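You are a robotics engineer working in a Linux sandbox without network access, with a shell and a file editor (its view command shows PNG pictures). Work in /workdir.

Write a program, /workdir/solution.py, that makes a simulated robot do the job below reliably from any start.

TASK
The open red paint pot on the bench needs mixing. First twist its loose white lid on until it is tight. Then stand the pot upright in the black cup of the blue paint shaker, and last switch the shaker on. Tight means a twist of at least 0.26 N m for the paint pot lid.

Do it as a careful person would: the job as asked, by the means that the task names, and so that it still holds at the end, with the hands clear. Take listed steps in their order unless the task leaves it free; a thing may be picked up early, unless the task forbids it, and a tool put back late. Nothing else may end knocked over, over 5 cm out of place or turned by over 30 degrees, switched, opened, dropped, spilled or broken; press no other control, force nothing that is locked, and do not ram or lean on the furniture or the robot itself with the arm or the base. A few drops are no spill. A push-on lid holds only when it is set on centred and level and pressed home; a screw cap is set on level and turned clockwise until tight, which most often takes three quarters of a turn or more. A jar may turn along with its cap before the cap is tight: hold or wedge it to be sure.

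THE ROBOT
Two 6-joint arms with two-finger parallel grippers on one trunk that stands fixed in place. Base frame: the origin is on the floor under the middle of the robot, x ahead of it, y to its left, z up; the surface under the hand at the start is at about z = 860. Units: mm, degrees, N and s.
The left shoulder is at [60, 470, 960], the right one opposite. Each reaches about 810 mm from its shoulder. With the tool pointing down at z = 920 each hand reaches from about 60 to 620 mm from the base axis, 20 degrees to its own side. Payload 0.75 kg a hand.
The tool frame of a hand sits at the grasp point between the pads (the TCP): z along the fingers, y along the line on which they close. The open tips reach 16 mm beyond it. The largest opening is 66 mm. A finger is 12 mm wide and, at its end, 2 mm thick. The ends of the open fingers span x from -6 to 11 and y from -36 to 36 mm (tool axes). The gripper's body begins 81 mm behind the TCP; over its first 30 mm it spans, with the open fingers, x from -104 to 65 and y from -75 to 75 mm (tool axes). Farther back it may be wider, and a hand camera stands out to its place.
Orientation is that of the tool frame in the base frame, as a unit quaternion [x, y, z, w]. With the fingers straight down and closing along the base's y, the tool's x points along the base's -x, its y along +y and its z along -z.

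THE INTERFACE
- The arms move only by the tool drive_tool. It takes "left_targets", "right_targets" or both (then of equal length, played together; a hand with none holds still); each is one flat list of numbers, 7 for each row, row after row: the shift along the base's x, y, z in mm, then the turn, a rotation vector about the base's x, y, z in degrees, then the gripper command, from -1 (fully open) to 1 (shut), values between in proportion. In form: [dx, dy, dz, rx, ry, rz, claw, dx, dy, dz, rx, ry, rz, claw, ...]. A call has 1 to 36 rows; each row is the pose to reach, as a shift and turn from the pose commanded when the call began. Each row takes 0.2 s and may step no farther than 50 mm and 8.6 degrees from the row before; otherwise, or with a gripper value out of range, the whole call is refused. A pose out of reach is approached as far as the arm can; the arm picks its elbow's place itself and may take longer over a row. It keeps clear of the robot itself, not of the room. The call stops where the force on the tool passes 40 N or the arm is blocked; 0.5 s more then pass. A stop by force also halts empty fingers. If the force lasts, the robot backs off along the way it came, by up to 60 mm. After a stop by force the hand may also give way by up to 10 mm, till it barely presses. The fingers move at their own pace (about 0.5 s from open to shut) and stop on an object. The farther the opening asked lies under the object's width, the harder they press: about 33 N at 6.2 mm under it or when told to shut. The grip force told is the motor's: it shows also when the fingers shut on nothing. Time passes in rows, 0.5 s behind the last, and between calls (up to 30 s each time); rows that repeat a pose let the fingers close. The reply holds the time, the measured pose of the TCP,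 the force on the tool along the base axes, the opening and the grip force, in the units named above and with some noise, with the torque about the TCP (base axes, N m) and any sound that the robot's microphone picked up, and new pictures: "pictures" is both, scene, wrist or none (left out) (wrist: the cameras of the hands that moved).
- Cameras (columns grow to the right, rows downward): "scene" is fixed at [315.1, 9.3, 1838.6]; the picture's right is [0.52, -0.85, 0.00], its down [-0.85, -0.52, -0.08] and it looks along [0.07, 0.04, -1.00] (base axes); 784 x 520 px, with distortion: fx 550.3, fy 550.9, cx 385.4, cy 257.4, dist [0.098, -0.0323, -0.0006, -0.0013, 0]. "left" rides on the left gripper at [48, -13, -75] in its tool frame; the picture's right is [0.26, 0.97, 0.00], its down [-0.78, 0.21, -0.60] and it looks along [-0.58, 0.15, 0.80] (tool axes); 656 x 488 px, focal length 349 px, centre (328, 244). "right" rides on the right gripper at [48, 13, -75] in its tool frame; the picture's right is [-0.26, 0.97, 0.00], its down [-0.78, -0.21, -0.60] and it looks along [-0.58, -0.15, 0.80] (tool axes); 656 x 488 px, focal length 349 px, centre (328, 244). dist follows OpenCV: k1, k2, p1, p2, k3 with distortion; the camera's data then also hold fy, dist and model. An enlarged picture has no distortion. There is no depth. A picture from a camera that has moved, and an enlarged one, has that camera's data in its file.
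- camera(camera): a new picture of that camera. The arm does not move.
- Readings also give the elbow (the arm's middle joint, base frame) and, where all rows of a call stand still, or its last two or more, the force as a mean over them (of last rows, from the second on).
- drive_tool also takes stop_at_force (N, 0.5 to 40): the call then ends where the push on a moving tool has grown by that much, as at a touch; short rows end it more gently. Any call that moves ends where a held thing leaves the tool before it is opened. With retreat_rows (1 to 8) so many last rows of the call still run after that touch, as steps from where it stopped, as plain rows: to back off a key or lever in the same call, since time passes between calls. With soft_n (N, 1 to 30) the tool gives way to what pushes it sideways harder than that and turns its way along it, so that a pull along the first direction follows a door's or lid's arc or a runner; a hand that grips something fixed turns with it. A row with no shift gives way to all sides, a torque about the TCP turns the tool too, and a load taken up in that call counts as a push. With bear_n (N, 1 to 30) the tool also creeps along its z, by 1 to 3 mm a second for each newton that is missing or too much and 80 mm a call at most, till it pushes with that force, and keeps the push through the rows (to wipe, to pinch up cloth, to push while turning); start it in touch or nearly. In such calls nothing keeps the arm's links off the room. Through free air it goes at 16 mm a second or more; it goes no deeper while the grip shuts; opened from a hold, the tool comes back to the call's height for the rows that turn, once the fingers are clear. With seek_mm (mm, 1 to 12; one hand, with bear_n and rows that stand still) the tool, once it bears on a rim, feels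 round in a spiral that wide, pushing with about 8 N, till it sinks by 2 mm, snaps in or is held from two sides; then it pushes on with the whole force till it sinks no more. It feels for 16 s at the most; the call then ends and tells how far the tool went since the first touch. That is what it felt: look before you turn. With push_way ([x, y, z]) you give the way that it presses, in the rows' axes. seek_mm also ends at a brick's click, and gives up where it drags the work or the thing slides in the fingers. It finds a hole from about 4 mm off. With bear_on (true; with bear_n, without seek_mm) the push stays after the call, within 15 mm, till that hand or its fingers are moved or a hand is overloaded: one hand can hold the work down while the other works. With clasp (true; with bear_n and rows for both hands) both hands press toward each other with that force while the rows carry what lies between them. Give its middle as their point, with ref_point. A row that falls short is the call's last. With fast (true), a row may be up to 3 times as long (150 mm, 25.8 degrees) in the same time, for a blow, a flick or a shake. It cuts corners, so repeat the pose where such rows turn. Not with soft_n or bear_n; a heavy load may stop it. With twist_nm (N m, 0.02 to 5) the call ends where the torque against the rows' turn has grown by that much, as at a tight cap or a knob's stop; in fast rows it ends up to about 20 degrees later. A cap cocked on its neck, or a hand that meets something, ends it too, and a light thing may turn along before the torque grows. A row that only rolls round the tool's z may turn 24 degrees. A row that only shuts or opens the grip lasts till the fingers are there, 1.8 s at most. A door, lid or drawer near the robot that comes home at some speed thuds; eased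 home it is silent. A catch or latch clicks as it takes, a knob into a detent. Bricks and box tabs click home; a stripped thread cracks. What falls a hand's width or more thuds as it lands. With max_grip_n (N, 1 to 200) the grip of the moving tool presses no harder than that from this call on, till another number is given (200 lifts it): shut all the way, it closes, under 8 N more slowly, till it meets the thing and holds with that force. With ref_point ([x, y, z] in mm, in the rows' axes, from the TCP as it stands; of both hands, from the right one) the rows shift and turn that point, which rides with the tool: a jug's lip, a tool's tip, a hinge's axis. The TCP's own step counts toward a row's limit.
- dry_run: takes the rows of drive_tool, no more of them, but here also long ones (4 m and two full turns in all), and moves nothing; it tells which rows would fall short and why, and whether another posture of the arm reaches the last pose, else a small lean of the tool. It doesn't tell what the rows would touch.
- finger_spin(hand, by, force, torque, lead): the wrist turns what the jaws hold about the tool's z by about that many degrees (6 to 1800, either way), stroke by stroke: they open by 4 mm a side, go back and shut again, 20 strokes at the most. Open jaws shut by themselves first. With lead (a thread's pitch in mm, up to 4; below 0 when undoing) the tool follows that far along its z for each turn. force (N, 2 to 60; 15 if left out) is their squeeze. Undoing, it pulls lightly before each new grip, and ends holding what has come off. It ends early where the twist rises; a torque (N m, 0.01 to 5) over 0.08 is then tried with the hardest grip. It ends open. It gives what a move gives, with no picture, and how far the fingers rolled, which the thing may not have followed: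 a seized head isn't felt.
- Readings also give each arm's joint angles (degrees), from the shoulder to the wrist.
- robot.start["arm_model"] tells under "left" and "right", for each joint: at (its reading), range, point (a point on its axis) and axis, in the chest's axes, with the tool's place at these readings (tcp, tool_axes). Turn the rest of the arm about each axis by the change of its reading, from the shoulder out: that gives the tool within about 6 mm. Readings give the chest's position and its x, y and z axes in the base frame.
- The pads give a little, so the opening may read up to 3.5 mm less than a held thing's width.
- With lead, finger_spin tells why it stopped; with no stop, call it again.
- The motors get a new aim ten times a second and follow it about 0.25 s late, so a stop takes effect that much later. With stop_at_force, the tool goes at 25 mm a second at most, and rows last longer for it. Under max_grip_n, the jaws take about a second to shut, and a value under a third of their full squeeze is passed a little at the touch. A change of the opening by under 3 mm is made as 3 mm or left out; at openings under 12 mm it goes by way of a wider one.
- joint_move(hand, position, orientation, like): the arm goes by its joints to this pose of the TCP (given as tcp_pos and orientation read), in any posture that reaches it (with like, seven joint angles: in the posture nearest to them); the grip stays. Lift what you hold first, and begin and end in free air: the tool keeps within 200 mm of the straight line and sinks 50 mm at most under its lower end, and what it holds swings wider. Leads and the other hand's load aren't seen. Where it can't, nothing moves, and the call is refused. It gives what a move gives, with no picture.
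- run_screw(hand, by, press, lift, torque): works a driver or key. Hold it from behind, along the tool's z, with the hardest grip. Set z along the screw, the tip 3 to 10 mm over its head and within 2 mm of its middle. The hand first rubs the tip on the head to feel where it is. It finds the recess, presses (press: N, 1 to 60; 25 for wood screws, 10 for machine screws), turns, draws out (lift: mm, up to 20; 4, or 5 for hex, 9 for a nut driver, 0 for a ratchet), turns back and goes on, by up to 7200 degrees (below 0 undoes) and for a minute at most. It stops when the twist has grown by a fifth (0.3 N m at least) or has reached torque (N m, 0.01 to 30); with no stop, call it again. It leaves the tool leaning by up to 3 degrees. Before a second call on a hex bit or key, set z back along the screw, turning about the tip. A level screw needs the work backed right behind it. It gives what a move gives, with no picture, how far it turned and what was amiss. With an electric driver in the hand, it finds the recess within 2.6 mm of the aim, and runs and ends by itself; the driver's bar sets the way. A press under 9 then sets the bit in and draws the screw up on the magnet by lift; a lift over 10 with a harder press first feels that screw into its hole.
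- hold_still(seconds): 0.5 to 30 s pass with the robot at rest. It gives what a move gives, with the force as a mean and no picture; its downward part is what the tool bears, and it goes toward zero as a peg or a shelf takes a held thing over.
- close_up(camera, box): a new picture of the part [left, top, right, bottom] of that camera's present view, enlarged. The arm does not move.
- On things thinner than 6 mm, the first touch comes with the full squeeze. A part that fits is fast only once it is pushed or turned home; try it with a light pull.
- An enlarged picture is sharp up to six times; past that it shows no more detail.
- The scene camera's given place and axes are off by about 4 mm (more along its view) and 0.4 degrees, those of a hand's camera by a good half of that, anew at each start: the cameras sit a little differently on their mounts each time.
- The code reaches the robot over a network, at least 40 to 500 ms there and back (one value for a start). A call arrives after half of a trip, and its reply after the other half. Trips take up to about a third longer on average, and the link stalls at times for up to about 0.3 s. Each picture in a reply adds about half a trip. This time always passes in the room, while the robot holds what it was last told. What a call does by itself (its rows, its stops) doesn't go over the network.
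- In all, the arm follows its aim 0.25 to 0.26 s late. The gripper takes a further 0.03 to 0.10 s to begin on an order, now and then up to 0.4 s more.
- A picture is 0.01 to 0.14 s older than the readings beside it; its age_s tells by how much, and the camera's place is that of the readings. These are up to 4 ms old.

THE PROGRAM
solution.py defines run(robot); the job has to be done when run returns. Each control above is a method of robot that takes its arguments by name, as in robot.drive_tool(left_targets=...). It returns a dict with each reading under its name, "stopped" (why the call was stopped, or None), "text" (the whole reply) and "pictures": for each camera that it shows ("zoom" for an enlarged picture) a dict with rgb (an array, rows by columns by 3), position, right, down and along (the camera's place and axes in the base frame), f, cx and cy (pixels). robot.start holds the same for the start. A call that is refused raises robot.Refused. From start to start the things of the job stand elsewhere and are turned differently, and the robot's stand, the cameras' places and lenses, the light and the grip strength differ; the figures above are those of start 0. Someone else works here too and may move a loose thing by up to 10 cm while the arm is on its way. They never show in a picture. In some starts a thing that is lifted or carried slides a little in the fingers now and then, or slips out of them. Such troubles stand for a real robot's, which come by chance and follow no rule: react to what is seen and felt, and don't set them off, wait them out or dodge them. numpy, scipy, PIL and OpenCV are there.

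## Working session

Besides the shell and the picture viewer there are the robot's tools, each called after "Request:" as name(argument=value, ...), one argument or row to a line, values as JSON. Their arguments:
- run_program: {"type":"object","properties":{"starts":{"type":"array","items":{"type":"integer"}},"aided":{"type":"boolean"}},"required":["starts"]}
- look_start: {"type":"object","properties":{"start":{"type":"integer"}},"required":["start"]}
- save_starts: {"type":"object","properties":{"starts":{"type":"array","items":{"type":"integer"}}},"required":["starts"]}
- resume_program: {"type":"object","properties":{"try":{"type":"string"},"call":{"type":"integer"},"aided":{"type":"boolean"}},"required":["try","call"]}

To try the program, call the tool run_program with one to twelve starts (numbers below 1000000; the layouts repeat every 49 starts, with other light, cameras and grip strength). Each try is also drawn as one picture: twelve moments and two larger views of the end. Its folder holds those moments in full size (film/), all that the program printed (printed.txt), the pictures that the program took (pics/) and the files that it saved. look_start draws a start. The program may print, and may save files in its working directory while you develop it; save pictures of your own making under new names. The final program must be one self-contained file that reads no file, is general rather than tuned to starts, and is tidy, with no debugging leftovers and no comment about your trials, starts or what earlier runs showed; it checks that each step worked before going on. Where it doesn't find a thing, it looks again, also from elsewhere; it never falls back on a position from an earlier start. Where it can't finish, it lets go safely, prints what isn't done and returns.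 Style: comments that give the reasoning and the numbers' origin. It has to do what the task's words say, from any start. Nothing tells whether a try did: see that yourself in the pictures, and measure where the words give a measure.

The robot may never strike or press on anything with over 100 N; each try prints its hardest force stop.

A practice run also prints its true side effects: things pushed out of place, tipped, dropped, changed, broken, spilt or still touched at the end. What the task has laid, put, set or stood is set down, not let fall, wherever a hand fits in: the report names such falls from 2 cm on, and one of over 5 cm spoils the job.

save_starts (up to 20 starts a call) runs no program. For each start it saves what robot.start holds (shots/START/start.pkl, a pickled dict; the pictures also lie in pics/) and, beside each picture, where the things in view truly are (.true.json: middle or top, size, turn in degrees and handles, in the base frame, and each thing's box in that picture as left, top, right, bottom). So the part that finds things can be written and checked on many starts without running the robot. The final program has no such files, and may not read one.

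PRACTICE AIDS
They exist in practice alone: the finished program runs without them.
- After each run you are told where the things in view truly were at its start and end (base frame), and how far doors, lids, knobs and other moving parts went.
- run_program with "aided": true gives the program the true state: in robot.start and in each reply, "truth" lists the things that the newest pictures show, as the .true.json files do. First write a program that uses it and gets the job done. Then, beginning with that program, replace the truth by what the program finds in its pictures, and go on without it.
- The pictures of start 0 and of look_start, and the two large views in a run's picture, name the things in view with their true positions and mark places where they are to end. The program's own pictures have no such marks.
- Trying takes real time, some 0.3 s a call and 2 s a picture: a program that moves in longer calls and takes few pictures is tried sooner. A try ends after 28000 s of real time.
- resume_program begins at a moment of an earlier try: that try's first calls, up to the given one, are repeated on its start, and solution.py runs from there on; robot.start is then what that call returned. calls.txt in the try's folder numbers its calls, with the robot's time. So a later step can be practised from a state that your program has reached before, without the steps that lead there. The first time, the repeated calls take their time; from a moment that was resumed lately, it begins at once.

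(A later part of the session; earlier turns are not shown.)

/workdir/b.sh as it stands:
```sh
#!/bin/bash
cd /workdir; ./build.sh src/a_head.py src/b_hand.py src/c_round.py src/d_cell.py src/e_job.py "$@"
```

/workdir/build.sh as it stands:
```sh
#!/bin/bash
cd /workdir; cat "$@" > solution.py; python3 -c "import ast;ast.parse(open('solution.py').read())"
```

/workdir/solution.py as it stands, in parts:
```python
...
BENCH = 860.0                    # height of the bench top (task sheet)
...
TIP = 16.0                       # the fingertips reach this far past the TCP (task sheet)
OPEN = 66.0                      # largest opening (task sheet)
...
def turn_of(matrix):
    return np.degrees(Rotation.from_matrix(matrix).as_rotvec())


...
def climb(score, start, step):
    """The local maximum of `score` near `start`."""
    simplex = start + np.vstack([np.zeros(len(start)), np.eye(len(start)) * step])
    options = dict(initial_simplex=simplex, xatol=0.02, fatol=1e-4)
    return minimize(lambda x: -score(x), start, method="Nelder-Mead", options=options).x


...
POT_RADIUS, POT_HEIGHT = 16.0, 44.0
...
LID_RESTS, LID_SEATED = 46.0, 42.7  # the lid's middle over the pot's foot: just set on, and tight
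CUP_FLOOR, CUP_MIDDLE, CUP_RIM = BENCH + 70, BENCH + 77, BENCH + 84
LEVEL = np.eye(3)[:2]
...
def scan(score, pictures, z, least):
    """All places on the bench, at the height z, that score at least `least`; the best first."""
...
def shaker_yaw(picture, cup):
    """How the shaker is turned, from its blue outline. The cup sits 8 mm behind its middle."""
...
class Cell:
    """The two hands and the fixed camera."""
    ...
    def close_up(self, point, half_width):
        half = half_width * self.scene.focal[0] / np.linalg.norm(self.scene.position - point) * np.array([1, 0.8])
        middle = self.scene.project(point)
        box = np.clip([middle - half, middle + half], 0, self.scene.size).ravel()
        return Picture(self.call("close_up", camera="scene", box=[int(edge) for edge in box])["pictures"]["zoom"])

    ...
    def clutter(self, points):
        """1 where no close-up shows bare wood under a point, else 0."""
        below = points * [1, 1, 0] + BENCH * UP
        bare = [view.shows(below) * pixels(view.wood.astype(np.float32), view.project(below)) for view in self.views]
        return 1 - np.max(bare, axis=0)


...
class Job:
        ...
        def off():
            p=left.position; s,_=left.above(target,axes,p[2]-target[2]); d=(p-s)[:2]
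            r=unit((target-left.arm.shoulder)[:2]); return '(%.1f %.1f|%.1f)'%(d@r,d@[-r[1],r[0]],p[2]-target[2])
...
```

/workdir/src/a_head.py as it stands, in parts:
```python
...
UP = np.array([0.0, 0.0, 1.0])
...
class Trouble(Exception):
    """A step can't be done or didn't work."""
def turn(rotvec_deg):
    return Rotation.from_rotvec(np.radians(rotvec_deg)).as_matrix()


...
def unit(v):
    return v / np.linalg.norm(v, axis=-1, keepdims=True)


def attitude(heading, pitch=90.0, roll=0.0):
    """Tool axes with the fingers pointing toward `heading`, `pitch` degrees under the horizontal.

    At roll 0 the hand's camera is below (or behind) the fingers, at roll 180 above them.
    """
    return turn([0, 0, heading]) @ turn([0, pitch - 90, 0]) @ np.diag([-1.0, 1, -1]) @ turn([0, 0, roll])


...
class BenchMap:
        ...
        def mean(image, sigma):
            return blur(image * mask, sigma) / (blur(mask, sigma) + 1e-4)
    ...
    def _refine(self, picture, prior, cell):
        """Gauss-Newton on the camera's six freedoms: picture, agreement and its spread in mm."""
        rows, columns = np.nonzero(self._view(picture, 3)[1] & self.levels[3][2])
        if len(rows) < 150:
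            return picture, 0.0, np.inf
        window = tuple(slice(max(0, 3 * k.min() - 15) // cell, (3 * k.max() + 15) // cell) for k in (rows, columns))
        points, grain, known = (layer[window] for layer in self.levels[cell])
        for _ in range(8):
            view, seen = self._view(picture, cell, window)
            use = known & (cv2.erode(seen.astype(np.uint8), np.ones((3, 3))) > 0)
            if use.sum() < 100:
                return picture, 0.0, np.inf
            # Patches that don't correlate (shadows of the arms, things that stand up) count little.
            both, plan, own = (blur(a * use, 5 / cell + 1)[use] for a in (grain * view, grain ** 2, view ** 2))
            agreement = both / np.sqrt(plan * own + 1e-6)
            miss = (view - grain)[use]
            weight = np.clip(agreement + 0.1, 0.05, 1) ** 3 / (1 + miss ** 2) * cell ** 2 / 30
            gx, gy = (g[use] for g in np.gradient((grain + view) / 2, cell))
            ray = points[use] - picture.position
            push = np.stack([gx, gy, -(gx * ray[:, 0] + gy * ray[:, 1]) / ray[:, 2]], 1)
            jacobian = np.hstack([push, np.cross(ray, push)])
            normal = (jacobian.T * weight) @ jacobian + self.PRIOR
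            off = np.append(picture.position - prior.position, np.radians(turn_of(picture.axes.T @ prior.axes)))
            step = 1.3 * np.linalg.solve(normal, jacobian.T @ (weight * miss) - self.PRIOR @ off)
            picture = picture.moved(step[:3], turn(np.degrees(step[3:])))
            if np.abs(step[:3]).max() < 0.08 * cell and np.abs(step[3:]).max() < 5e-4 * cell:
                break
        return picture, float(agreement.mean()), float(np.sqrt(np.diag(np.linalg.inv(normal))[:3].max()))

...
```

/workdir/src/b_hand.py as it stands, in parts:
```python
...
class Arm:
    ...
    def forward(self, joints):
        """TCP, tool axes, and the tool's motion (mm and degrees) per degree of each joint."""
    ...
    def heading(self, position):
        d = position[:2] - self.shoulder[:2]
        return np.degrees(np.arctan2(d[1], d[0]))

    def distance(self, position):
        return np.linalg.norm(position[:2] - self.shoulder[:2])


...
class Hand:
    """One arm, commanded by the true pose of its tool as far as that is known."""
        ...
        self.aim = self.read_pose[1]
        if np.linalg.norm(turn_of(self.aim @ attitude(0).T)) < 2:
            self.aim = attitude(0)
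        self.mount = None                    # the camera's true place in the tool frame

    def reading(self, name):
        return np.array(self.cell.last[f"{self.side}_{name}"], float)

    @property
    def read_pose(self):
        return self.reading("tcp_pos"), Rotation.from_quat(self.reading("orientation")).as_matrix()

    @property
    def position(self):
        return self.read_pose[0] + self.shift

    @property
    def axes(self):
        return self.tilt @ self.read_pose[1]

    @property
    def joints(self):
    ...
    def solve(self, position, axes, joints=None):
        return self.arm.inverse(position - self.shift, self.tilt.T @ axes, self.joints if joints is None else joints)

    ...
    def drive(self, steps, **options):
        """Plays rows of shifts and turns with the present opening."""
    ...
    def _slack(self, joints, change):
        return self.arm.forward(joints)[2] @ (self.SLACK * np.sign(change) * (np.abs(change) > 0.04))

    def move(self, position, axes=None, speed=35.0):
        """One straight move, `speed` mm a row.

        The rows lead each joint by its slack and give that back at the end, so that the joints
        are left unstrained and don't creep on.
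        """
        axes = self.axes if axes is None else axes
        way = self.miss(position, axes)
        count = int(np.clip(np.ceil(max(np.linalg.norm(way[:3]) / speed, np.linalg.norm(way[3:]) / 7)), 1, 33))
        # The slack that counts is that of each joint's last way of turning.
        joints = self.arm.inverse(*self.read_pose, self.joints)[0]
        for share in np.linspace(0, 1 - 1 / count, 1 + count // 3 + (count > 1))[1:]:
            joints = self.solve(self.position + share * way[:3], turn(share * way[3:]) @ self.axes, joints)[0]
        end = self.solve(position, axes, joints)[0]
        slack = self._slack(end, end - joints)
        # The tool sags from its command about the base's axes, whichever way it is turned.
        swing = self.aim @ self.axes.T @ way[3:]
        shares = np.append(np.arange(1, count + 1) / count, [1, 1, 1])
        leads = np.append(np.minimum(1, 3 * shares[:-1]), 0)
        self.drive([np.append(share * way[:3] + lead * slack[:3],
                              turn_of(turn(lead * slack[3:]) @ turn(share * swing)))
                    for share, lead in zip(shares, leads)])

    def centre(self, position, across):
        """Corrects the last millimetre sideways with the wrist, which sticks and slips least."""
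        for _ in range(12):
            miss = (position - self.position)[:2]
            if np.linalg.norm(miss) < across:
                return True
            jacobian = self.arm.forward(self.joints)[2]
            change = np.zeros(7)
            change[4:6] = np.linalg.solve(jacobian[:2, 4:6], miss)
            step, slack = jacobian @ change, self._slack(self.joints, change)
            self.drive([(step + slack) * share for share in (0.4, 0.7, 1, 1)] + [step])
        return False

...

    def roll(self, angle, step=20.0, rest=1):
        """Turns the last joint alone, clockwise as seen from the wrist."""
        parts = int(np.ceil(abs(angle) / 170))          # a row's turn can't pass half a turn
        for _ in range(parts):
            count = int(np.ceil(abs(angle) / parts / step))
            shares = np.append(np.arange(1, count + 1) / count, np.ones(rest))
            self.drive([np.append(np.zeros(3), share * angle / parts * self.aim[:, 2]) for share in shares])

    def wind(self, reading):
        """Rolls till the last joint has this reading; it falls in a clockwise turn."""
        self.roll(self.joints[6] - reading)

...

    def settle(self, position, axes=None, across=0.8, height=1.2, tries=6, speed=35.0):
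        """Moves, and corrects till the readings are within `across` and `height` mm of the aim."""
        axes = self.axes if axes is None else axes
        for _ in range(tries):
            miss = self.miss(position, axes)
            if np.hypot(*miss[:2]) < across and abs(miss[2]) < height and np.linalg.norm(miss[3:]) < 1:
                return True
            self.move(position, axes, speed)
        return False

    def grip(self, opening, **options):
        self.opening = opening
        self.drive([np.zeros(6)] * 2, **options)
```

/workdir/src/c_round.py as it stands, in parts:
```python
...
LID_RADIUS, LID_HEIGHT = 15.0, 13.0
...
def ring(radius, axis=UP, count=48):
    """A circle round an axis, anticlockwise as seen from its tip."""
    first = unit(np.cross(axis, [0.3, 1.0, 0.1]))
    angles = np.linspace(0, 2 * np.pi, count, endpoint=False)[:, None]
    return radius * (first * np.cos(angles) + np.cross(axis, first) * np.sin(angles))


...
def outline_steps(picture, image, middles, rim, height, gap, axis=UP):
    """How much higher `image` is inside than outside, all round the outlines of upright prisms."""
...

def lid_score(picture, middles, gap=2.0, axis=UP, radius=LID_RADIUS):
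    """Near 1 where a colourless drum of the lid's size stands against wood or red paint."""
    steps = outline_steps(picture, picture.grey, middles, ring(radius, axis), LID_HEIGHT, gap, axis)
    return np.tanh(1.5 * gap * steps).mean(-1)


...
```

```bash
cd /workdir && cp -r src src_v1 && python3 - <<'EOF'
import re
p='src/b_hand.py'; s=open(p).read()
a=s.index('    def centre(self'); b=s.index('    def roll(self')
new='''    def hover(self, position, axes, height):
        """Goes over a pose, tipped back by as much as `sink` will tip the tool forward."""
        hinge = unit(np.cross(position - self.arm.shoulder, UP))
        tipped = turn(hinge * np.degrees(height / self.arm.distance(position))) @ axes
        self.settle(position + height * UP, tipped, across=2, height=3, speed=20)

    def sink(self, position, across=0.6, within=0.7, point=np.zeros(3)):
        """Lowers a point of the tool onto a place just below; tells whether nothing stopped it.

        The shoulder gives the drop, 2.5 mm a step. Every move scatters by half a millimetre, so
        each step also steers sideways with the wrist, which sticks least. A drop that the tool
        doesn't follow presses with 0.6 N a millimetre; it gives up at about 4 N.
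        """
        lead, owed, waits = self.SLACK[1], -9.0, 0       # at first the shoulder may stick twice as long
        for _ in range(80):
            miss = position - self.position - self.axes @ point
            if miss[2] > -within or owed > 6.5:
                break
            waits = waits + 1 if np.hypot(*miss[:2]) > across and waits < 2 and miss[2] > -18 else 0
            drop = 0 if waits else min(2.5, 0.5 - miss[2])
            jacobian, change = self.arm.forward(self.joints)[2], np.zeros(7)
            change[1] = -drop / jacobian[2, 1]
            change[4:6] = np.linalg.solve(jacobian[:2, 4:6], 0.8 * miss[:2] - jacobian[:2, 1] * change[1])
            slack = self._slack(self.joints, change * [0, 0, 0, 0, 1, 1, 0])
            step, before = jacobian @ change, self.position[2]
            owed -= step[2]
            if drop:
                step, lead = step + jacobian[:, 1] * lead, 0
            self.drive([(step + slack) * share for share in (0.5, 1, 1)] + [step])
            owed = 0 if drop and before - self.position[2] > 1 else owed - before + self.position[2]
        return miss[2] > -within

'''
s=s[:a]+new+s[b:]
s=s.replace("def settle(self, position, axes=None, across=0.8, height=1.2, tries=6, speed=35.0):","def settle(self, position, axes, across=1.5, height=2.0, speed=35.0):")
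s=s.replace('''        axes = self.axes if axes is None else axes
        for _ in range(tries):
            miss = self.miss(position, axes)
            if np.hypot(*miss[:2]) < across and abs(miss[2]) < height and np.linalg.norm(miss[3:]) < 1:
                return True
            self.move(position, axes, speed)
        return False
''','''        for _ in range(8):
            miss = self.miss(position, axes)
            if np.hypot(*miss[:2]) < across and abs(miss[2]) < height and np.linalg.norm(miss[3:]) < 1:
                return
            self.move(position, axes, speed)
        if np.linalg.norm(self.miss(position, axes)) > 6:
            raise Trouble(f"the {self.side} hand doesn't get to its place")
''')
open(p,'w').write(s)

p='src/c_round.py'; s=open(p).read()
s=s.replace('''def lid_score(picture, middles, gap=2.0, axis=UP, radius=LID_RADIUS):
    """Near 1 where a colourless drum of the lid's size stands against wood or red paint."""
    steps = outline_steps(picture, picture.grey, middles, ring(radius, axis), LID_HEIGHT, gap, axis)
    return np.tanh(1.5 * gap * steps).mean(-1)
''','''def lid_score(picture, middles, gap=2.0):
    """Near 1 where a colourless drum of the lid's size stands against wood or red paint."""
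    return np.tanh(1.5 * gap * outline_steps(picture, picture.grey, middles, ring(LID_RADIUS), LID_HEIGHT, gap)).mean(-1)


def near_lid_score(picture, middles, gap=2.0, axis=UP, radius=LID_RADIUS):
    """The same for a lid at the fingers, where anything may lie behind it: any edge counts."""
    grey, light = (outline_steps(picture, image, middles, ring(radius, axis), LID_HEIGHT, gap, axis)
                   for image in (picture.grey, picture.light))
    return np.tanh(gap * (1.5 * grey + np.abs(light))).mean(-1)
''')
open(p,'w').write(s)

p='src/a_head.py'; s=open(p).read()
s=s.replace('''def attitude(''','''def righted(axes, direction, goal=UP):
    """The axes, turned the shortest way so that their own `direction` points toward `goal`."""
    return Rotation.align_vectors([goal], [axes @ direction])[0].as_matrix() @ axes


def attitude(''',1)
open(p,'w').write(s)
EOF
python3 -c "
import scipy; print(scipy.__version__)
from scipy.spatial.transform import Rotation
import numpy as np
print(Rotation.align_vectors([[0,0,1.]],[[0.5,0,0.866]])[0].as_rotvec(degrees=True), Rotation.align_vectors([[0,0,1.]],[[0,0,1.]])[0].as_rotvec(degrees=True))"
```

```text
1.16.1
[  0.         -30.00072778   0.        ] [0. 0. 0.]
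```

```bash
cd /workdir && python3 - <<'EOF'
p='src/b_hand.py'; s=open(p).read()
s=s.replace('''    def hover(self, position, axes, height):
        """Goes over a pose, tipped back by as much as `sink` will tip the tool forward."""
        hinge = unit(np.cross(position - self.arm.shoulder, UP))
        tipped = turn(hinge * np.degrees(height / self.arm.distance(position))) @ axes
        self.settle(position + height * UP, tipped, across=2, height=3, speed=20)

    def sink(self, position, across=0.6, within=0.7, point=np.zeros(3)):
        """Lowers a point of the tool onto a place just below; tells whether nothing stopped it.
''','''    def hover(self, point, place, axes, height):
        """Brings a point of the tool over a place, tipped back by as much as `sink` tips it forward."""
        hinge = unit(np.cross(place - self.arm.shoulder, UP))
        tipped = turn(hinge * np.degrees(height / self.arm.distance(place))) @ axes
        self.settle(place + height * UP - tipped @ point, tipped, across=2, height=3, speed=20)

    def sink(self, point, place, across=1.0):
        """Lowers a point of the tool to a place just below; gives the height left if it is stopped.
''')
s=s.replace('''            miss = position - self.position - self.axes @ point
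            if miss[2] > -within or owed > 6.5:''','''            miss = place - self.position - self.axes @ point
            if miss[2] > -0.7 or owed > 6.5:''')
s=s.replace("        return miss[2] > -within\n","        return -miss[2]\n")
open(p,'w').write(s)
EOF
cat > src/e_job.py <<'EOF'


# --------------------------------------------------------------------------------------------
# The job
# --------------------------------------------------------------------------------------------

PARK = np.array([250.0, 470, 1160])      # the left hand, out of the fixed camera's way; mirrored for the right
REST = np.array([280.0, -200, 1100])     # the right hand waiting, clear of the left one and the spray booth
# Where the two hands meet on the pot (the lid's middle): the lowest place where the right
# gripper, which reaches 104 mm below its fingers when level, clears the things on the bench.
MEETING = np.array([340.0, 140, 1077])
FROM_RIGHT = attitude(80, 0, 180)
TRAVEL = 1000.0                          # at this height a held pot's foot clears the 70 mm figures
LID_OPENING = 46.0                       # 8 mm of room on each side of the lid
UPRIGHT_SEAT = np.array([0, 0, 10.5])    # the lid's middle in the tool: the tips end at its lower edge
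# The wrist's reading includes its friction, which is measured and taken off. The aim lies well
# over the 0.26 N m that the task asks for, and under the 0.4 N m at which the pads slip.
TWIST_AIM, TWIST_ENOUGH = 0.33, 0.28
PADDLE = np.array([-84.0, -28, -51.5])   # the switch's paddle at TOUCH, from the cup, in the shaker's axes


class Job:
    """The left hand handles the lid and the switch; the right holds the pot against the twist."""

    def __init__(self, robot):
        self.cell = Cell(robot)
        self.left, self.right = self.cell.left, self.cell.right
        self.seat = self.up = None       # the held lid's middle and axis, in the left tool's frame
        self.perch = None                # the lid's middle from the right TCP, while that holds the pot
        self.radius = LID_RADIUS         # the lid's radius as the left camera sees it
        self.home = None                 # where the lid lay and the hand's axes there: a free spot
        self.cup = self.yaw = None
        self.tight = self.stood = False

    # ---- looking

    def park(self):
        left = self.left
        if left.position[2] < TRAVEL + 20:
            left.move(np.append(left.position[:2], TRAVEL + 30))
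        if self.cell.map:
            left.wind(0)
        else:
            self.right.move(PARK * [1, -1, 1], attitude(0))
        left.move(PARK, attitude(0))

    def survey(self):
        self.park()
        self.cell.survey()

    def open_pot(self):
        return next(iter(scan(mouth_score, self.cell.views, BENCH + POT_HEIGHT, 0.7)), None)

    def find_lid(self, height):
        """The loose lid, or the one on the red pot, by the height of its middle.

        From above, the lids of the other pots look the same. The hand's camera tells them apart.
        """
        left = self.left
        left.opening = LID_OPENING
        for guess in sorted(scan(lid_score, self.cell.views, BENCH + height, 0.6), key=left.arm.distance):
            axes = attitude(left.arm.heading(guess))
            short = max(0, left.arm.distance(guess) - 500)      # an upright hand reaches 560 mm up here
            left.move(np.append(guess[:2], TRAVEL) + short * axes[:, 0], axes)
            picture = left.look()
            place, score = fit(lid_score, picture, guess, 10)
            if score > 0.75 and (height < LID_HEIGHT or red_share(picture, place) > 0.15):
                return place
        raise Trouble("the lid isn't to be seen where it was expected")

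    def find_shaker(self):
        cups = scan(cup_score, self.cell.views, CUP_MIDDLE, 0.5)
        if not cups:
            raise Trouble("the shaker's cup isn't to be seen")
        picture = self.cell.close_up(cups[0], 130)
        self.yaw = shaker_yaw(picture, cups[0])
        self.cup = fit(cup_score, picture, cups[0], 3, yaw=self.yaw)[0]

    def lid_in_cup(self):
        """Where the fixed camera sees the lid of a pot that stands in the cup, or None."""
        expected = np.append(self.cup[:2], CUP_FLOOR + LID_SEATED)
        place, score = fit(lid_score, self.cell.close_up(expected, 90), expected, 9)
        return place if score > 0.6 else None

    def running(self):
        """A running shaker swings its cup by 3 mm each way; at rest the lid's place is steady to 0.3 mm."""
        places = []
        for _ in range(6):
            places += [place for place in [self.lid_in_cup()] if place is not None]
            if len(places) > 1 and np.ptp(places, axis=0).max() > 1.5:
                return True
        return False

    def fit_lid(self, picture, guess, reach, axis):
        """The lid near the left fingers, its distance told by its size; the guess if it doesn't show well."""
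        middle, score = fit(near_lid_score, picture, guess, reach, np.eye(3), axis=axis, radius=self.radius)
        return middle if score > 0.6 else guess

    def see_lid(self):
        """Measures the lid between the left fingers afresh, as it may slide. Gives the picture."""
        left = self.left
        if not left.holding:
            raise Trouble("the lid slipped out of the fingers")
        picture = left.look()
        self.seat = left.axes.T @ (self.fit_lid(picture, self.lid, 5, left.axes @ self.up) - left.position)
        return picture

    @property
    def lid(self):
        return self.left.position + self.left.axes @ self.seat

    # ---- the left hand with the lid

    def lean_for(self, *places):
        """How far the fingers must lean outward to work at these places."""
        beyond = max(self.left.arm.distance(place) for place in places) - 545    # upright, the arm ends at 587
        if beyond > 130:
            raise Trouble("the lid or the pot is out of reach")
        return 0.0 if beyond < 0 else min(12 + 0.3 * beyond, 30)      # past 30 the camera gets too low

    def carry(self, lid, axes, **options):
        self.left.move(lid - axes @ self.seat, axes, **options)

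    def lift(self, z, speed=20.0):
        self.left.move(self.left.position + (z - self.lid[2]) * UP, speed=speed)

    def unwind(self):
        """Gives an upright wrist room to turn either way."""
        if self.left.upright:
            self.left.wind(0)

    def grasp(self):
        self.left.grip(0)
        if not 26 < self.left.width < 32:
            raise Trouble("the fingers didn't close on the lid")

    def pick(self, place, lean):
        """Takes a level lid by its side, with the fingers turned away from whatever stands near."""
        left = self.left
        seat = UPRIGHT_SEAT + np.sin(np.radians(lean)) * np.array([10, 0, 3])    # leaning pads meet it farther on
        hull = np.array([[x, side * (LID_OPENING / 2 + 2 + 0.6 * back + room), TIP - back]
                         for x in (-12, -4, 4, 12) for side in (-1, 1) for back in range(0, 60, 6) for room in (0, 5)])

        def crowding(offset):
            axes = attitude(left.arm.heading(place) + offset, 90 - lean)
            return self.cell.clutter(place + (hull - seat) @ axes.T).mean() + abs(offset) / 2000
        offset = min(np.arange(-90, 91, 10) * (0.4 if lean else 1), key=crowding)
        axes = attitude(left.arm.heading(place) + offset, 90 - lean)
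        for height in (65, 20):
            left.hover(seat, place, axes, height)
            place, score = fit(lid_score, left.look(), place, 8)
            if score < 0.7:
                raise Trouble("the lid has been moved")
        if left.sink(seat, place + 0.5 * UP) > 3:
            raise Trouble("the fingers don't get down round the lid")
        self.seat, self.up = seat, left.axes.T @ UP
        self.home = self.home or (place, axes)
        self.grasp()
        # Blur and shading shift an edge a little. While the lid's height is still known, learn
        # its seeming radius, from which its distance is told later.
        picture = left.look()
        place = fit(near_lid_score, picture, place, 4)[0]
        *shift, self.radius = climb(lambda x: near_lid_score(picture, place + x[:2] @ LEVEL, 1.0, radius=x[2]),
                                    np.array([0, 0, LID_RADIUS]), 0.3)
        self.seat = left.axes.T @ (place + shift @ LEVEL - left.position)

    def see_mouth(self, mouth, axes):
        """Holds the lid where the camera sees the pot's mouth past it; gives the mouth, or None."""
        self.carry(mouth + 51 * UP - 12 * axes[:, 0], axes)
        mouth, score = fit(mouth_score, self.see_lid(), mouth, 12)
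        return mouth if score > 0.6 else None

    def start_thread(self, mouth, axes):
        """Sets the lid on the pot and gives it its first turn; tells whether it went over the neck."""
        left = self.left
        rest = mouth + (LID_RESTS - POT_HEIGHT) * UP
        left.hover(self.seat, rest, axes, 12)
        self.see_lid()
        # The neck takes the lid within 1.4 mm. A lid that misses stops on the rim, 4.5 mm too high.
        seated = -3 < left.sink(self.seat, rest - 6 * UP, across=0.55) - 6 < 2.2
        if seated:
            # Only a press of some 7 N keeps the light pot from turning along on the bench.
            left.drive([[0, 0, -5, 0, 0, 0]] * 2)
            if left.upright:
                left.roll(150, step=12)
            else:
                left.drive([np.append(np.zeros(3), -7 * row * UP @ left.tilt) for row in range(1, 11)],
                           ref_point=(left.read_pose[1] @ self.seat).tolist())
        self.lift(rest[2] + 30, speed=6)
        return seated

    def cap(self, mouth):
        """Ends with the pot hanging from its lid in the left hand."""
        left = self.left
        place = self.find_lid(LID_HEIGHT / 2)
        lean = self.lean_for(place, mouth)
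        self.pick(place, lean)
        self.lift(TRAVEL - 40)
        for _ in range(3):
            # Upright, the wrist starts where it has 160 degrees to go and the gripper's long side
            # sweeps round on the robot's side. Leaning, the whole hand swings about the pot.
            axes = attitude(left.arm.heading(mouth) + (35 if lean else -15), 90 - lean)
            mouth = self.see_mouth(mouth, axes)
            if mouth is None:
                self.survey()
                mouth = self.open_pot()
                if mouth is None or self.lean_for(mouth) > lean:
                    break
            elif self.start_thread(mouth, axes):
                if self.see_mouth(mouth, left.axes) is None:      # the pot has come along
                    return
                self.unwind()
        raise Trouble("the lid didn't go on the pot")

    # ---- both hands

    def ready_right(self):
        """Brings the right hand level, into the posture from which it reaches the meeting place."""
        right = self.right
        if right.upright:
            self.cell.call("joint_move", hand="right", position=REST.tolist(), like=[22, -21, 0, 144, 108, 64, 53],
                           orientation=Rotation.from_matrix(FROM_RIGHT).as_quat().tolist())
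            right.aim = FROM_RIGHT

    def to_meeting(self):
        left = self.left
        if self.lid[2] < TRAVEL:
            self.lift(TRAVEL)
        self.unwind()
        # Turn about the vertical only, till the fingers lie across the left arm's line.
        side = np.degrees(np.arctan2(left.axes[1, 1], left.axes[0, 1]))
        self.carry(MEETING, righted(turn([0, 0, (55 - side + 90) % 180 - 90]) @ left.axes, self.up))
        if red_share(self.see_lid(), self.lid) < 0.05:
            raise Trouble("the pot isn't under the lid")

    def hold_body(self):
        """The right hand takes the pot low on its body, well under the left one's fingers."""
        right = self.right
        along, right.opening = FROM_RIGHT[:, 2], OPEN
        for back in (110, 55, 0):
            grasp = self.lid - 32 * UP - (4 + back) * along
            right.settle(grasp, FROM_RIGHT, *((3, 4) if back else (1.5, 2, 15)))
            if back:
                right.look()
        right.grip(0)
        self.perch = self.lid - right.position
        if not 28 < right.width < 34:
            raise Trouble("the right hand didn't get the pot")

    def release_body(self):
        right = self.right
        right.grip(OPEN)
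        right.move(right.position - 80 * FROM_RIGHT[:, 2], speed=20)
        right.move(REST, FROM_RIGHT)

    def regrip(self, axes, wrist, seat):
        """While the right hand holds the pot, the left lets go and comes round the lid anew.

        `wrist` is the last joint's reading from which the new axes lie near.
        """
        left, right = self.left, self.right
        if not right.holding:
            raise Trouble("the pot slipped out of the right hand")
        left.grip(LID_OPENING)
        over = right.position + self.perch + 35 * UP
        left.move(np.append(left.position[:2], over[2]), speed=15)
        if not left.upright:
            left.move(over, righted(left.axes, [0, 0, 1], -UP))
        left.wind(wrist)
        for height, reach in ((30, 10), (14, 5)):      # a new posture shifts the tool by up to 10 mm
            left.hover(seat, right.position + self.perch, axes, height)
            self.perch = self.fit_lid(left.look(), right.position + self.perch, reach, UP) - right.position
        if left.sink(seat, right.position + self.perch + 0.5 * UP, across=0.7) > 3:
            raise Trouble("the fingers don't get down round the lid")
        self.seat, self.up = left.axes.T @ (right.position + self.perch - left.position), left.axes.T @ UP

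    def tighten(self):
        """Turns the lid till it resists hard, and does so again at once under a fresh grip.

        A wrist that has drifted off the lid's axis also meets resistance; a fresh grip ends that.
        """
        left = self.left
        for _ in range(6):
            self.regrip(attitude(100), 150, UPRIGHT_SEAT)
            twists = []
            for _ in range(3):
                left.roll(2, rest=2)
                twists.append(left.twist)
            friction = np.clip(np.mean(twists), 0.02, 0.1)
            self.grasp()
            start, twists = left.joints[6], [0.0]
            while left.joints[6] > -160 and twists[-1] < TWIST_AIM and left.width > 26.5:
                # Once it seats, the twist grows by 0.02 N m a degree.
                left.roll(12 if twists[-1] < 0.13 and start - left.joints[6] > 12 else 4, rest=3)
                twists.append(left.twist - friction)
                if len(twists) > 4 and min(twists[-4:]) > TWIST_ENOUGH - 0.05 and twists[-1] < twists[-4] + 0.03:
                    break                # no longer rising: the pads slip, or the hand is off the axis
            if max(twists[:6]) > TWIST_ENOUGH:
                self.tight = True
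                return
        raise Trouble("the lid didn't get tight")

    # ---- the shaker

    def stand_in_cup(self):
        left = self.left
        for _ in range(4):
            # Only nearly level fingers reach the cup; 12 degrees off the arm's line the wrist is in range.
            axes = righted(attitude(left.arm.heading(self.cup) + 12, 30, 180), self.up)
            floor = np.append(self.cup[:2], CUP_FLOOR)
            # From 100 mm short of it the cup shows beyond the lid, half of its outline against blue.
            self.carry(floor + (LID_SEATED + 45) * UP - 100 * unit(axes[:, 2] * [1, 1, 0]), axes)
            cup, score = fit(cup_score, self.see_lid(), self.cup, 6, yaw=self.yaw)
            if score < 0.3 or np.linalg.norm(cup - self.cup) > 3:
                self.carry(MEETING, axes)
                self.cell.survey()
                self.find_shaker()
                continue
            self.carry(floor + (LID_SEATED + 40) * UP, axes)
            left.hover(self.seat - LID_SEATED * self.up, floor, axes, 26)
            # The pot may hang a little askew, so steer by its foot as seen.
            picture, axis = self.see_lid(), left.axes @ self.up
            foot, score = fit(foot_score, picture, self.lid - LID_SEATED * axis, 5, axis=axis)
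            foot = left.axes.T @ ((foot if score > 0.6 else self.lid - LID_SEATED * axis) - left.position)
            # Pressing the cup down would start the motor, so stop just over its floor.
            if left.sink(foot, floor + 1.5 * UP) < 3:
                left.grip(50)
                left.move(left.position - 60 * left.axes[:, 2], speed=15)
                return
            self.lift(CUP_RIM + LID_SEATED + 30, speed=8)
        raise Trouble("the pot didn't go into the cup")

    def pot_into_cup(self):
        self.ready_right()
        mouth = self.open_pot()
        if mouth is not None:
            self.tight = False
            self.cap(mouth)
        else:
            place = self.find_lid(LID_SEATED + 1.5)
            self.pick(place, self.lean_for(place))
        self.to_meeting()
        self.hold_body()
        self.tighten()
        self.regrip(attitude(-35, 30, 180), -140, np.array([2.0, 0, 7]))
        self.grasp()
        self.release_body()
        self.stand_in_cup()

    def switch_on(self):
        """Pinches the paddle by its sides and lifts it from TOUCH to RUN."""
        left = self.left
        frame = turn([0, 0, self.yaw])
        paddle = self.cup + frame @ PADDLE
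        # The steepest fingers that reach with the elbow still bent keep the camera over the pots.
        for pitch in range(66, 45, -3):
            along = attitude(left.arm.heading(paddle) + 15, pitch)[:, 2]
            across = unit(frame[:, 1] - along * (along @ frame[:, 1]))
            axes = np.stack([np.cross(across, along), across, along], 1)
            grasp = paddle - axes @ [4, 0, 10]
            joints, miss = left.solve(grasp, axes, np.array([45.0, 45, 0, 60, 0, 50, 45]))
            if miss < 1 and joints[3] > 42:
                break
        left.opening = 34
        left.move(grasp - 70 * along + 70 * UP, axes)
        for back in (70, 25):
            left.settle(grasp - back * along, axes, across=2.5, height=3)
            left.look()
        left.settle(grasp, axes, speed=10)
        left.grip(0, max_grip_n=10)
        pinched, clicks, start = 7 < left.width < 17, self.cell.clicks, left.position[2]
        # The paddle's whole travel is 15 mm, but the stretched arm gives by 2 mm a newton.
        for _ in range(8):
            if not pinched or self.cell.clicks > clicks or left.position[2] > start + 14:
                break
            left.drive([np.append(share * 6 * UP, np.zeros(3)) for share in (0.5, 1, 1)])
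        left.grip(34, max_grip_n=200)
        left.move(left.position - 60 * along, speed=15)

    # ---- the whole

    def free_hands(self):
        """After a failed step: sets down whatever is held, where the lid lay, and opens both hands."""
        left, right = self.left, self.right
        if left.holding and not right.holding and left.axes[2, 0] > 0.7:     # so slanted, it can't get down
            self.to_meeting()
            self.hold_body()
        if right.holding:
            self.regrip(attitude(-35), 15, UPRIGHT_SEAT)
            self.grasp()
        if not right.upright and np.linalg.norm(right.position - REST) > 50:
            self.release_body()
        if left.holding:
            place, axes = self.home
            self.lift(max(self.lid[2], TRAVEL - 20))
            self.unwind()
            axes = righted(axes, self.up)
            self.carry(np.append(place[:2], self.lid[2]), axes)
            left.look()
            # The pot may or may not hang under the lid: feel for the bench from over its height.
            left.hover(self.seat, place, axes, LID_RESTS)
            left.sink(self.seat, place, across=3)
        if left.opening == 0:
            left.grip(LID_OPENING, max_grip_n=200)

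    def advance(self):
        """Looks at the bench and does the next thing that is wanting; tells whether all is done."""
        self.free_hands()
        self.survey()
        self.find_shaker()
        self.stood = self.tight and self.lid_in_cup() is not None
        if not self.stood:
            self.pot_into_cup()
        elif self.running():
            return True
        else:
            self.switch_on()
        return False


def run(robot):
    job = Job(robot)
    for _ in range(12):      # three rounds do the job when nothing goes wrong
        try:
            if job.advance():
                print("Done: the lid is tight, the pot stands in the cup and the shaker runs.")
                return
        except Trouble as trouble:
            print(f"Trouble: {trouble}.")
    try:
        job.free_hands()
        job.park()
    except Trouble as trouble:
        print(f"Trouble: {trouble}.")
    steps = (("tightening the lid", job.tight), ("standing the pot in the cup", job.stood), ("switching on", False))
    print("Not done:", ", ".join(step for step, done in steps if not done))
EOF
python3 - <<'EOF'
p='/workdir/src/b_hand.py'; s=open(p).read()
s=s.replace('''    @property
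    def twist(self):''','''    @property
    def upright(self):
        return self.axes[2, 2] < -0.988       # within 9 degrees

    @property
    def twist(self):''')
open(p,'w').write(s)
EOF
cat > src/z_debug.py <<'EOF'


# ---- development tracing (goes to trace.txt)
import builtins
np.set_printoptions(precision=1,suppress=True,linewidth=200)
_n=[0]; _job=[None]; _f=open('trace.txt','w')
def log(*a,**k): builtins.print(*a,file=_f,flush=True,**k)
def print(*a,**k): builtins.print(*a,**k); log('!!',*a,**k)
_call=Cell.call
def call(self,name,**k):
    r=_call(self,name,**k); _n[0]+=1
    extra=[l for l in r['text'].split('\n') if not l.startswith(('left_','right_','chest','clock','left joints','right joints','stops so far')) and 'times; it has' not in l and l!='taken' and l.strip()]
    if extra: log('  [%d %s]'%(_n[0],name),extra)
    if 'truth' in r and r.get('pictures') and name=='camera':
        log('        truth',[(t['name'][6:],t['centre'],t['yaw'],t['tilt']) for t in r['truth'] if t['name'] in('paint pot','paint pot lid') and np.hypot(*(np.array(t['centre'])-self.left.position)[:2])<35])
    return r
Cell.call=call
_fit=fit
def fit(score,picture,guess,reach,*a,**k):
    p,v=_fit(score,picture,guess,reach,*a,**k)
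    if reach!=2: log('      fit',score.__name__,p,'d',p-guess,round(v,2))
    return p,v
_red=red_share
def red_share(*a):
    v=_red(*a); log('      red',round(v,2)); return v
_look=Hand.look
def look(self):
    p=_look(self); log('    look',_n[0],self.side,self.fresh,'at',self.position,'shift',self.shift,'tilt',turn_of(self.tilt),'w',self.width); return p
Hand.look=look
def trace(cls,name,after=None):
    f=getattr(cls,name)
    def g(self,*a,**k):
        n=_n[0]
        if after is None: log('>',name,n,'t=%.0f'%_job[0].cell.last['clock'] if _job[0] else '',*[x for x in a if np.size(x)<4])
        r=f(self,*a,**k)
        if after: 
            s=after(self,r,a,_n[0]-n)
            if s: log('    '+name,s)
        return r
    setattr(cls,name,g)
for m in 'survey find_lid pick start_thread to_meeting hold_body release_body regrip tighten stand_in_cup switch_on'.split(): trace(Job,m)
trace(Job,'see_lid',lambda s,r,a,n:'seat %s r %.2f'%(s.seat,s.radius))
trace(Job,'find_shaker',lambda s,r,a,n:'yaw %.1f'%s.yaw)
trace(Job,'grasp',lambda s,r,a,n:'w %.1f F %.0f'%(s.left.width,s.left.reading('finger_force')))
trace(Hand,'settle',lambda s,r,a,n:'n=%d miss %s'%(n,s.miss(a[0],a[1])) if n>4 else '')
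trace(Hand,'sink',lambda s,r,a,n:'left %.1f n=%d miss %s'%(r,n,(a[1]-s.position-s.axes@a[0])[:2]))
_roll=Hand.roll
def roll(self,angle,**k):
    _roll(self,angle,**k)
    if 0<angle<13: log('(%d %.2f)'%(self.joints[6],self.twist),end='')
Hand.roll=roll
_init=Job.__init__
def init(self,robot): _init(self,robot); _job[0]=self
Job.__init__=init
EOF
./b.sh src/z_debug.py; python3 -m pyflakes solution.py 2>/dev/null | head
```

```text
(no output)
```

Request:
run_program(
  starts=[3,31],
  aided=true,
)

```text
start 3: the program ran to its end; ended at 557 s after 429 calls; force stops 0; side effects: paint is still touched; picture: runs/030_start3/film.png
truly, at the start (base frame, mm): paint pot middle [412.0, 218.0, 882.0], turned -71.0 degrees; paint shaker cup seat top [658.0, 80.0, 930.0], turned -90.0 degrees; paint shaker mode switch middle [580.0, 52.0, 887.0], turned to -0.0 degrees (shut 0.0, open 40.0); unpainted cat figure middle [400.0, -70.0, 892.0], turned -80.0 degrees; paint pot lid middle [415.0, 107.0, 903.0], turned -60.0 degrees; unpainted owl figure middle [430.0, 350.0, 894.0], turned -90.0 degrees; paint pot middle [415.0, 107.0, 882.0], turned -60.0 degrees; paint pot lid middle [480.0, 197.0, 903.0], turned -85.0 degrees; paint pot middle [480.0, 197.0, 882.0], turned -85.0 degrees; paint pot lid middle [500.0, 250.0, 866.0], turned 180.0 degrees; plinth middle [420.0, 500.0, 871.0], turned -90.0 degrees; ultrasonic cleaner start key middle [596.0, 245.0, 902.0], slid to -0.0 (shut 0.0, open 3.0); plinth middle [420.0, 580.0, 871.0], turned -90.0 degrees; paint shaker cup middle [658.0, 80.0, 933.0], slid to -0.0 (shut 0.0, open 4.0); paint shaker middle [650.0, 80.0, 890.0], turned -90.0 degrees
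truly, at the end (base frame, mm): paint pot middle [336.0, 132.0, 1069.0], turned 100.0 degrees; paint shaker cup seat top [658.0, 80.0, 930.0], turned -90.0 degrees; paint shaker mode switch middle [580.0, 52.0, 887.0], turned to -0.0 degrees (shut 0.0, open 40.0); paint pot lid middle [336.0, 132.0, 1091.0], turned 111.0 degrees; paint pot lid middle [415.0, 107.0, 903.0], turned -60.0 degrees; paint pot middle [415.0, 107.0, 882.0], turned -60.0 degrees; paint pot lid middle [480.0, 197.0, 903.0], turned -85.0 degrees; paint pot middle [480.0, 197.0, 882.0], turned -85.0 degrees; unpainted cat figure middle [400.0, -70.0, 892.0], turned -80.0 degrees; unpainted owl figure middle [430.0, 350.0, 894.0], turned -90.0 degrees; ultrasonic cleaner start key middle [596.0, 245.0, 902.0], slid to -0.0 (shut 0.0, open 3.0); paint shaker cup middle [658.0, 80.0, 933.0], slid to -0.0 (shut 0.0, open 4.0); paint shaker middle [650.0, 80.0, 890.0], turned -90.0 degrees; plinth middle [420.0, 500.0, 871.0], turned -90.0 degrees; cleaner tank middle [715.0, 300.0, 955.0], turned -180.0 degrees; ultrasonic cleaner middle [700.0, 300.0, 895.0], turned -90.0 degrees
truly, parts that move: paint shaker mode switch turns from 0 (shut) to 40 (open) degrees: -0 at the start, -0 to -0 on the way, -0 at the end; ultrasonic cleaner start key slides from 0 (shut) to 3 (open) mm: -0 at the start, -0 to -0 on the way, -0 at the end; paint shaker cup slides from 0 (shut) to 4 (open) mm: -0 at the start, -0 to -0 on the way, -0 at the end; spray booth turntable turns from 0 (shut) to 360 (open) degrees: 0 at the start, 0 to 0 on the way, 0 at the end; paint shaker shaft slides from -3 (shut) to 3 (open) mm: 0 at the start, 0 to 0 on the way, 0 at the end; figure bench second top drawer slides from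 0 (shut) to 400 (open) mm: 0 at the start, 0 to 0 on the way, 0 at the end; bench drill quill slides from 0 (shut) to 56 (open) mm: 0 at the start, 0 to 0 on the way, 0 at the end; bench drill chuck turns from 0 (shut) to 360 (open) degrees: -0 at the start, -0 to -0 on the way, -0 at the end
Trouble: stopped in row 4 (left hand): the held thing left the tool; the commanded pose is now the measured one.
Trouble: the fingers didn't close on the lid.
Trouble: the fingers didn't close on the lid.
Trouble: the fingers didn't close on the lid.
Trouble: the fingers didn't close on the lid.
Trouble: the left hand doesn't get to its place.
Trouble: the left hand doesn't get to its place.
Trouble: the left hand doesn't get to its place.
Trouble: the left hand doesn't get to its place.
Trouble: the left hand doesn't get to its place.
Trouble: the left hand doesn't get to its place.
Trouble: the left hand doesn't get to its place.
Trouble: the left hand doesn't get to its place.
Not done: standing the pot in the cup, switching on

start 31: the program ran to its end; ended at 663 s after 448 calls; force stops 0; side effects: none; picture: runs/030_start31/film.png
truly, at the start (base frame, mm): paint pot middle [549.0, 180.0, 882.0], turned 70.0 degrees; paint shaker cup seat top [658.0, 30.0, 930.0], turned -90.0 degrees; paint shaker mode switch middle [580.0, 2.0, 887.0], turned to -0.0 degrees (shut 0.0, open 40.0); unpainted cat figure middle [400.0, -120.0, 892.0], turned -80.0 degrees; unpainted owl figure middle [430.0, 300.0, 894.0], turned -90.0 degrees; paint pot lid middle [464.0, -10.0, 903.0], turned -60.0 degrees; paint pot middle [464.0, -10.0, 882.0], turned -60.0 degrees; paint pot lid middle [500.0, 200.0, 866.0], turned 180.0 degrees; paint pot lid middle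 [529.0, 80.0, 903.0], turned -85.0 degrees; paint pot middle [529.0, 80.0, 882.0], turned -85.0 degrees; ultrasonic cleaner start key middle [596.0, 195.0, 902.0], slid to -0.0 (shut 0.0, open 3.0); plinth middle [420.0, 450.0, 871.0], turned -90.0 degrees; paint shaker cup middle [658.0, 30.0, 933.0], slid to -0.0 (shut 0.0, open 4.0); paint shaker middle [650.0, 30.0, 890.0], turned -90.0 degrees; cleaner tank middle [715.0, 250.0, 955.0], turned -180.0 degrees; plinth middle [420.0, 530.0, 871.0], turned -90.0 degrees
truly, at the end (base frame, mm): paint pot middle [658.0, 26.0, 952.0], turned 94.0 degrees; paint shaker cup seat top [657.0, 28.0, 930.0], turned -91.0 degrees; paint shaker mode switch middle [578.0, 5.0, 899.0], turned to 39.9 degrees (shut 0.0, open 40.0); unpainted cat figure middle [400.0, -120.0, 892.0], turned -80.0 degrees; paint pot lid middle [464.0, -10.0, 903.0], turned -60.0 degrees; plinth middle [420.0, 450.0, 871.0], turned -90.0 degrees; plinth middle [420.0, 530.0, 871.0], turned -90.0 degrees; paint pot middle [464.0, -10.0, 882.0], turned -60.0 degrees; unpainted owl figure middle [430.0, 300.0, 894.0], turned -90.0 degrees; filament spool middle [430.0, 685.0, 883.0], turned -40.0 degrees; bench drill quill middle [630.0, 520.0, 1027.0], slid to 0.0 (shut 0.0, open 56.0); bench drill chuck middle [630.0, 520.0, 992.0], turned to -0.0 degrees (shut 0.0, open 360.0); paint pot lid middle [529.0, 80.0, 903.0], turned -85.0 degrees; paint pot middle [529.0, 80.0, 882.0], turned -85.0 degrees
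truly, parts that move: paint shaker mode switch turns from 0 (shut) to 40 (open) degrees: -0 at the start, -0 to 40 on the way, 39.9 at the end; ultrasonic cleaner start key slides from 0 (shut) to 3 (open) mm: -0 at the start, -0 to -0 on the way, -0 at the end; paint shaker cup slides from 0 (shut) to 4 (open) mm: -0 at the start, -0 to 1.8 on the way, 0.1 at the end; spray booth turntable turns from 0 (shut) to 360 (open) degrees: 0 at the start, 0 to 0 on the way, 0 at the end; paint shaker shaft slides from -3 (shut) to 3 (open) mm: 0 at the start, -3 to 2.7 on the way, -1.3 at the end; spray booth fan switch turns from 0 (shut) to 40 (open) degrees: -0 at the start, -0 to -0 on the way, -0 at the end; bench drill quill slides from 0 (shut) to 56 (open) mm: 0 at the start, 0 to 0 on the way, 0 at the end; bench drill chuck turns from 0 (shut) to 360 (open) degrees: -0 at the start, -0 to -0 on the way, -0 at the end
Trouble: the pot didn't go into the cup.
Done: the lid is tight, the pot stands in the cup and the shaker runs.
```

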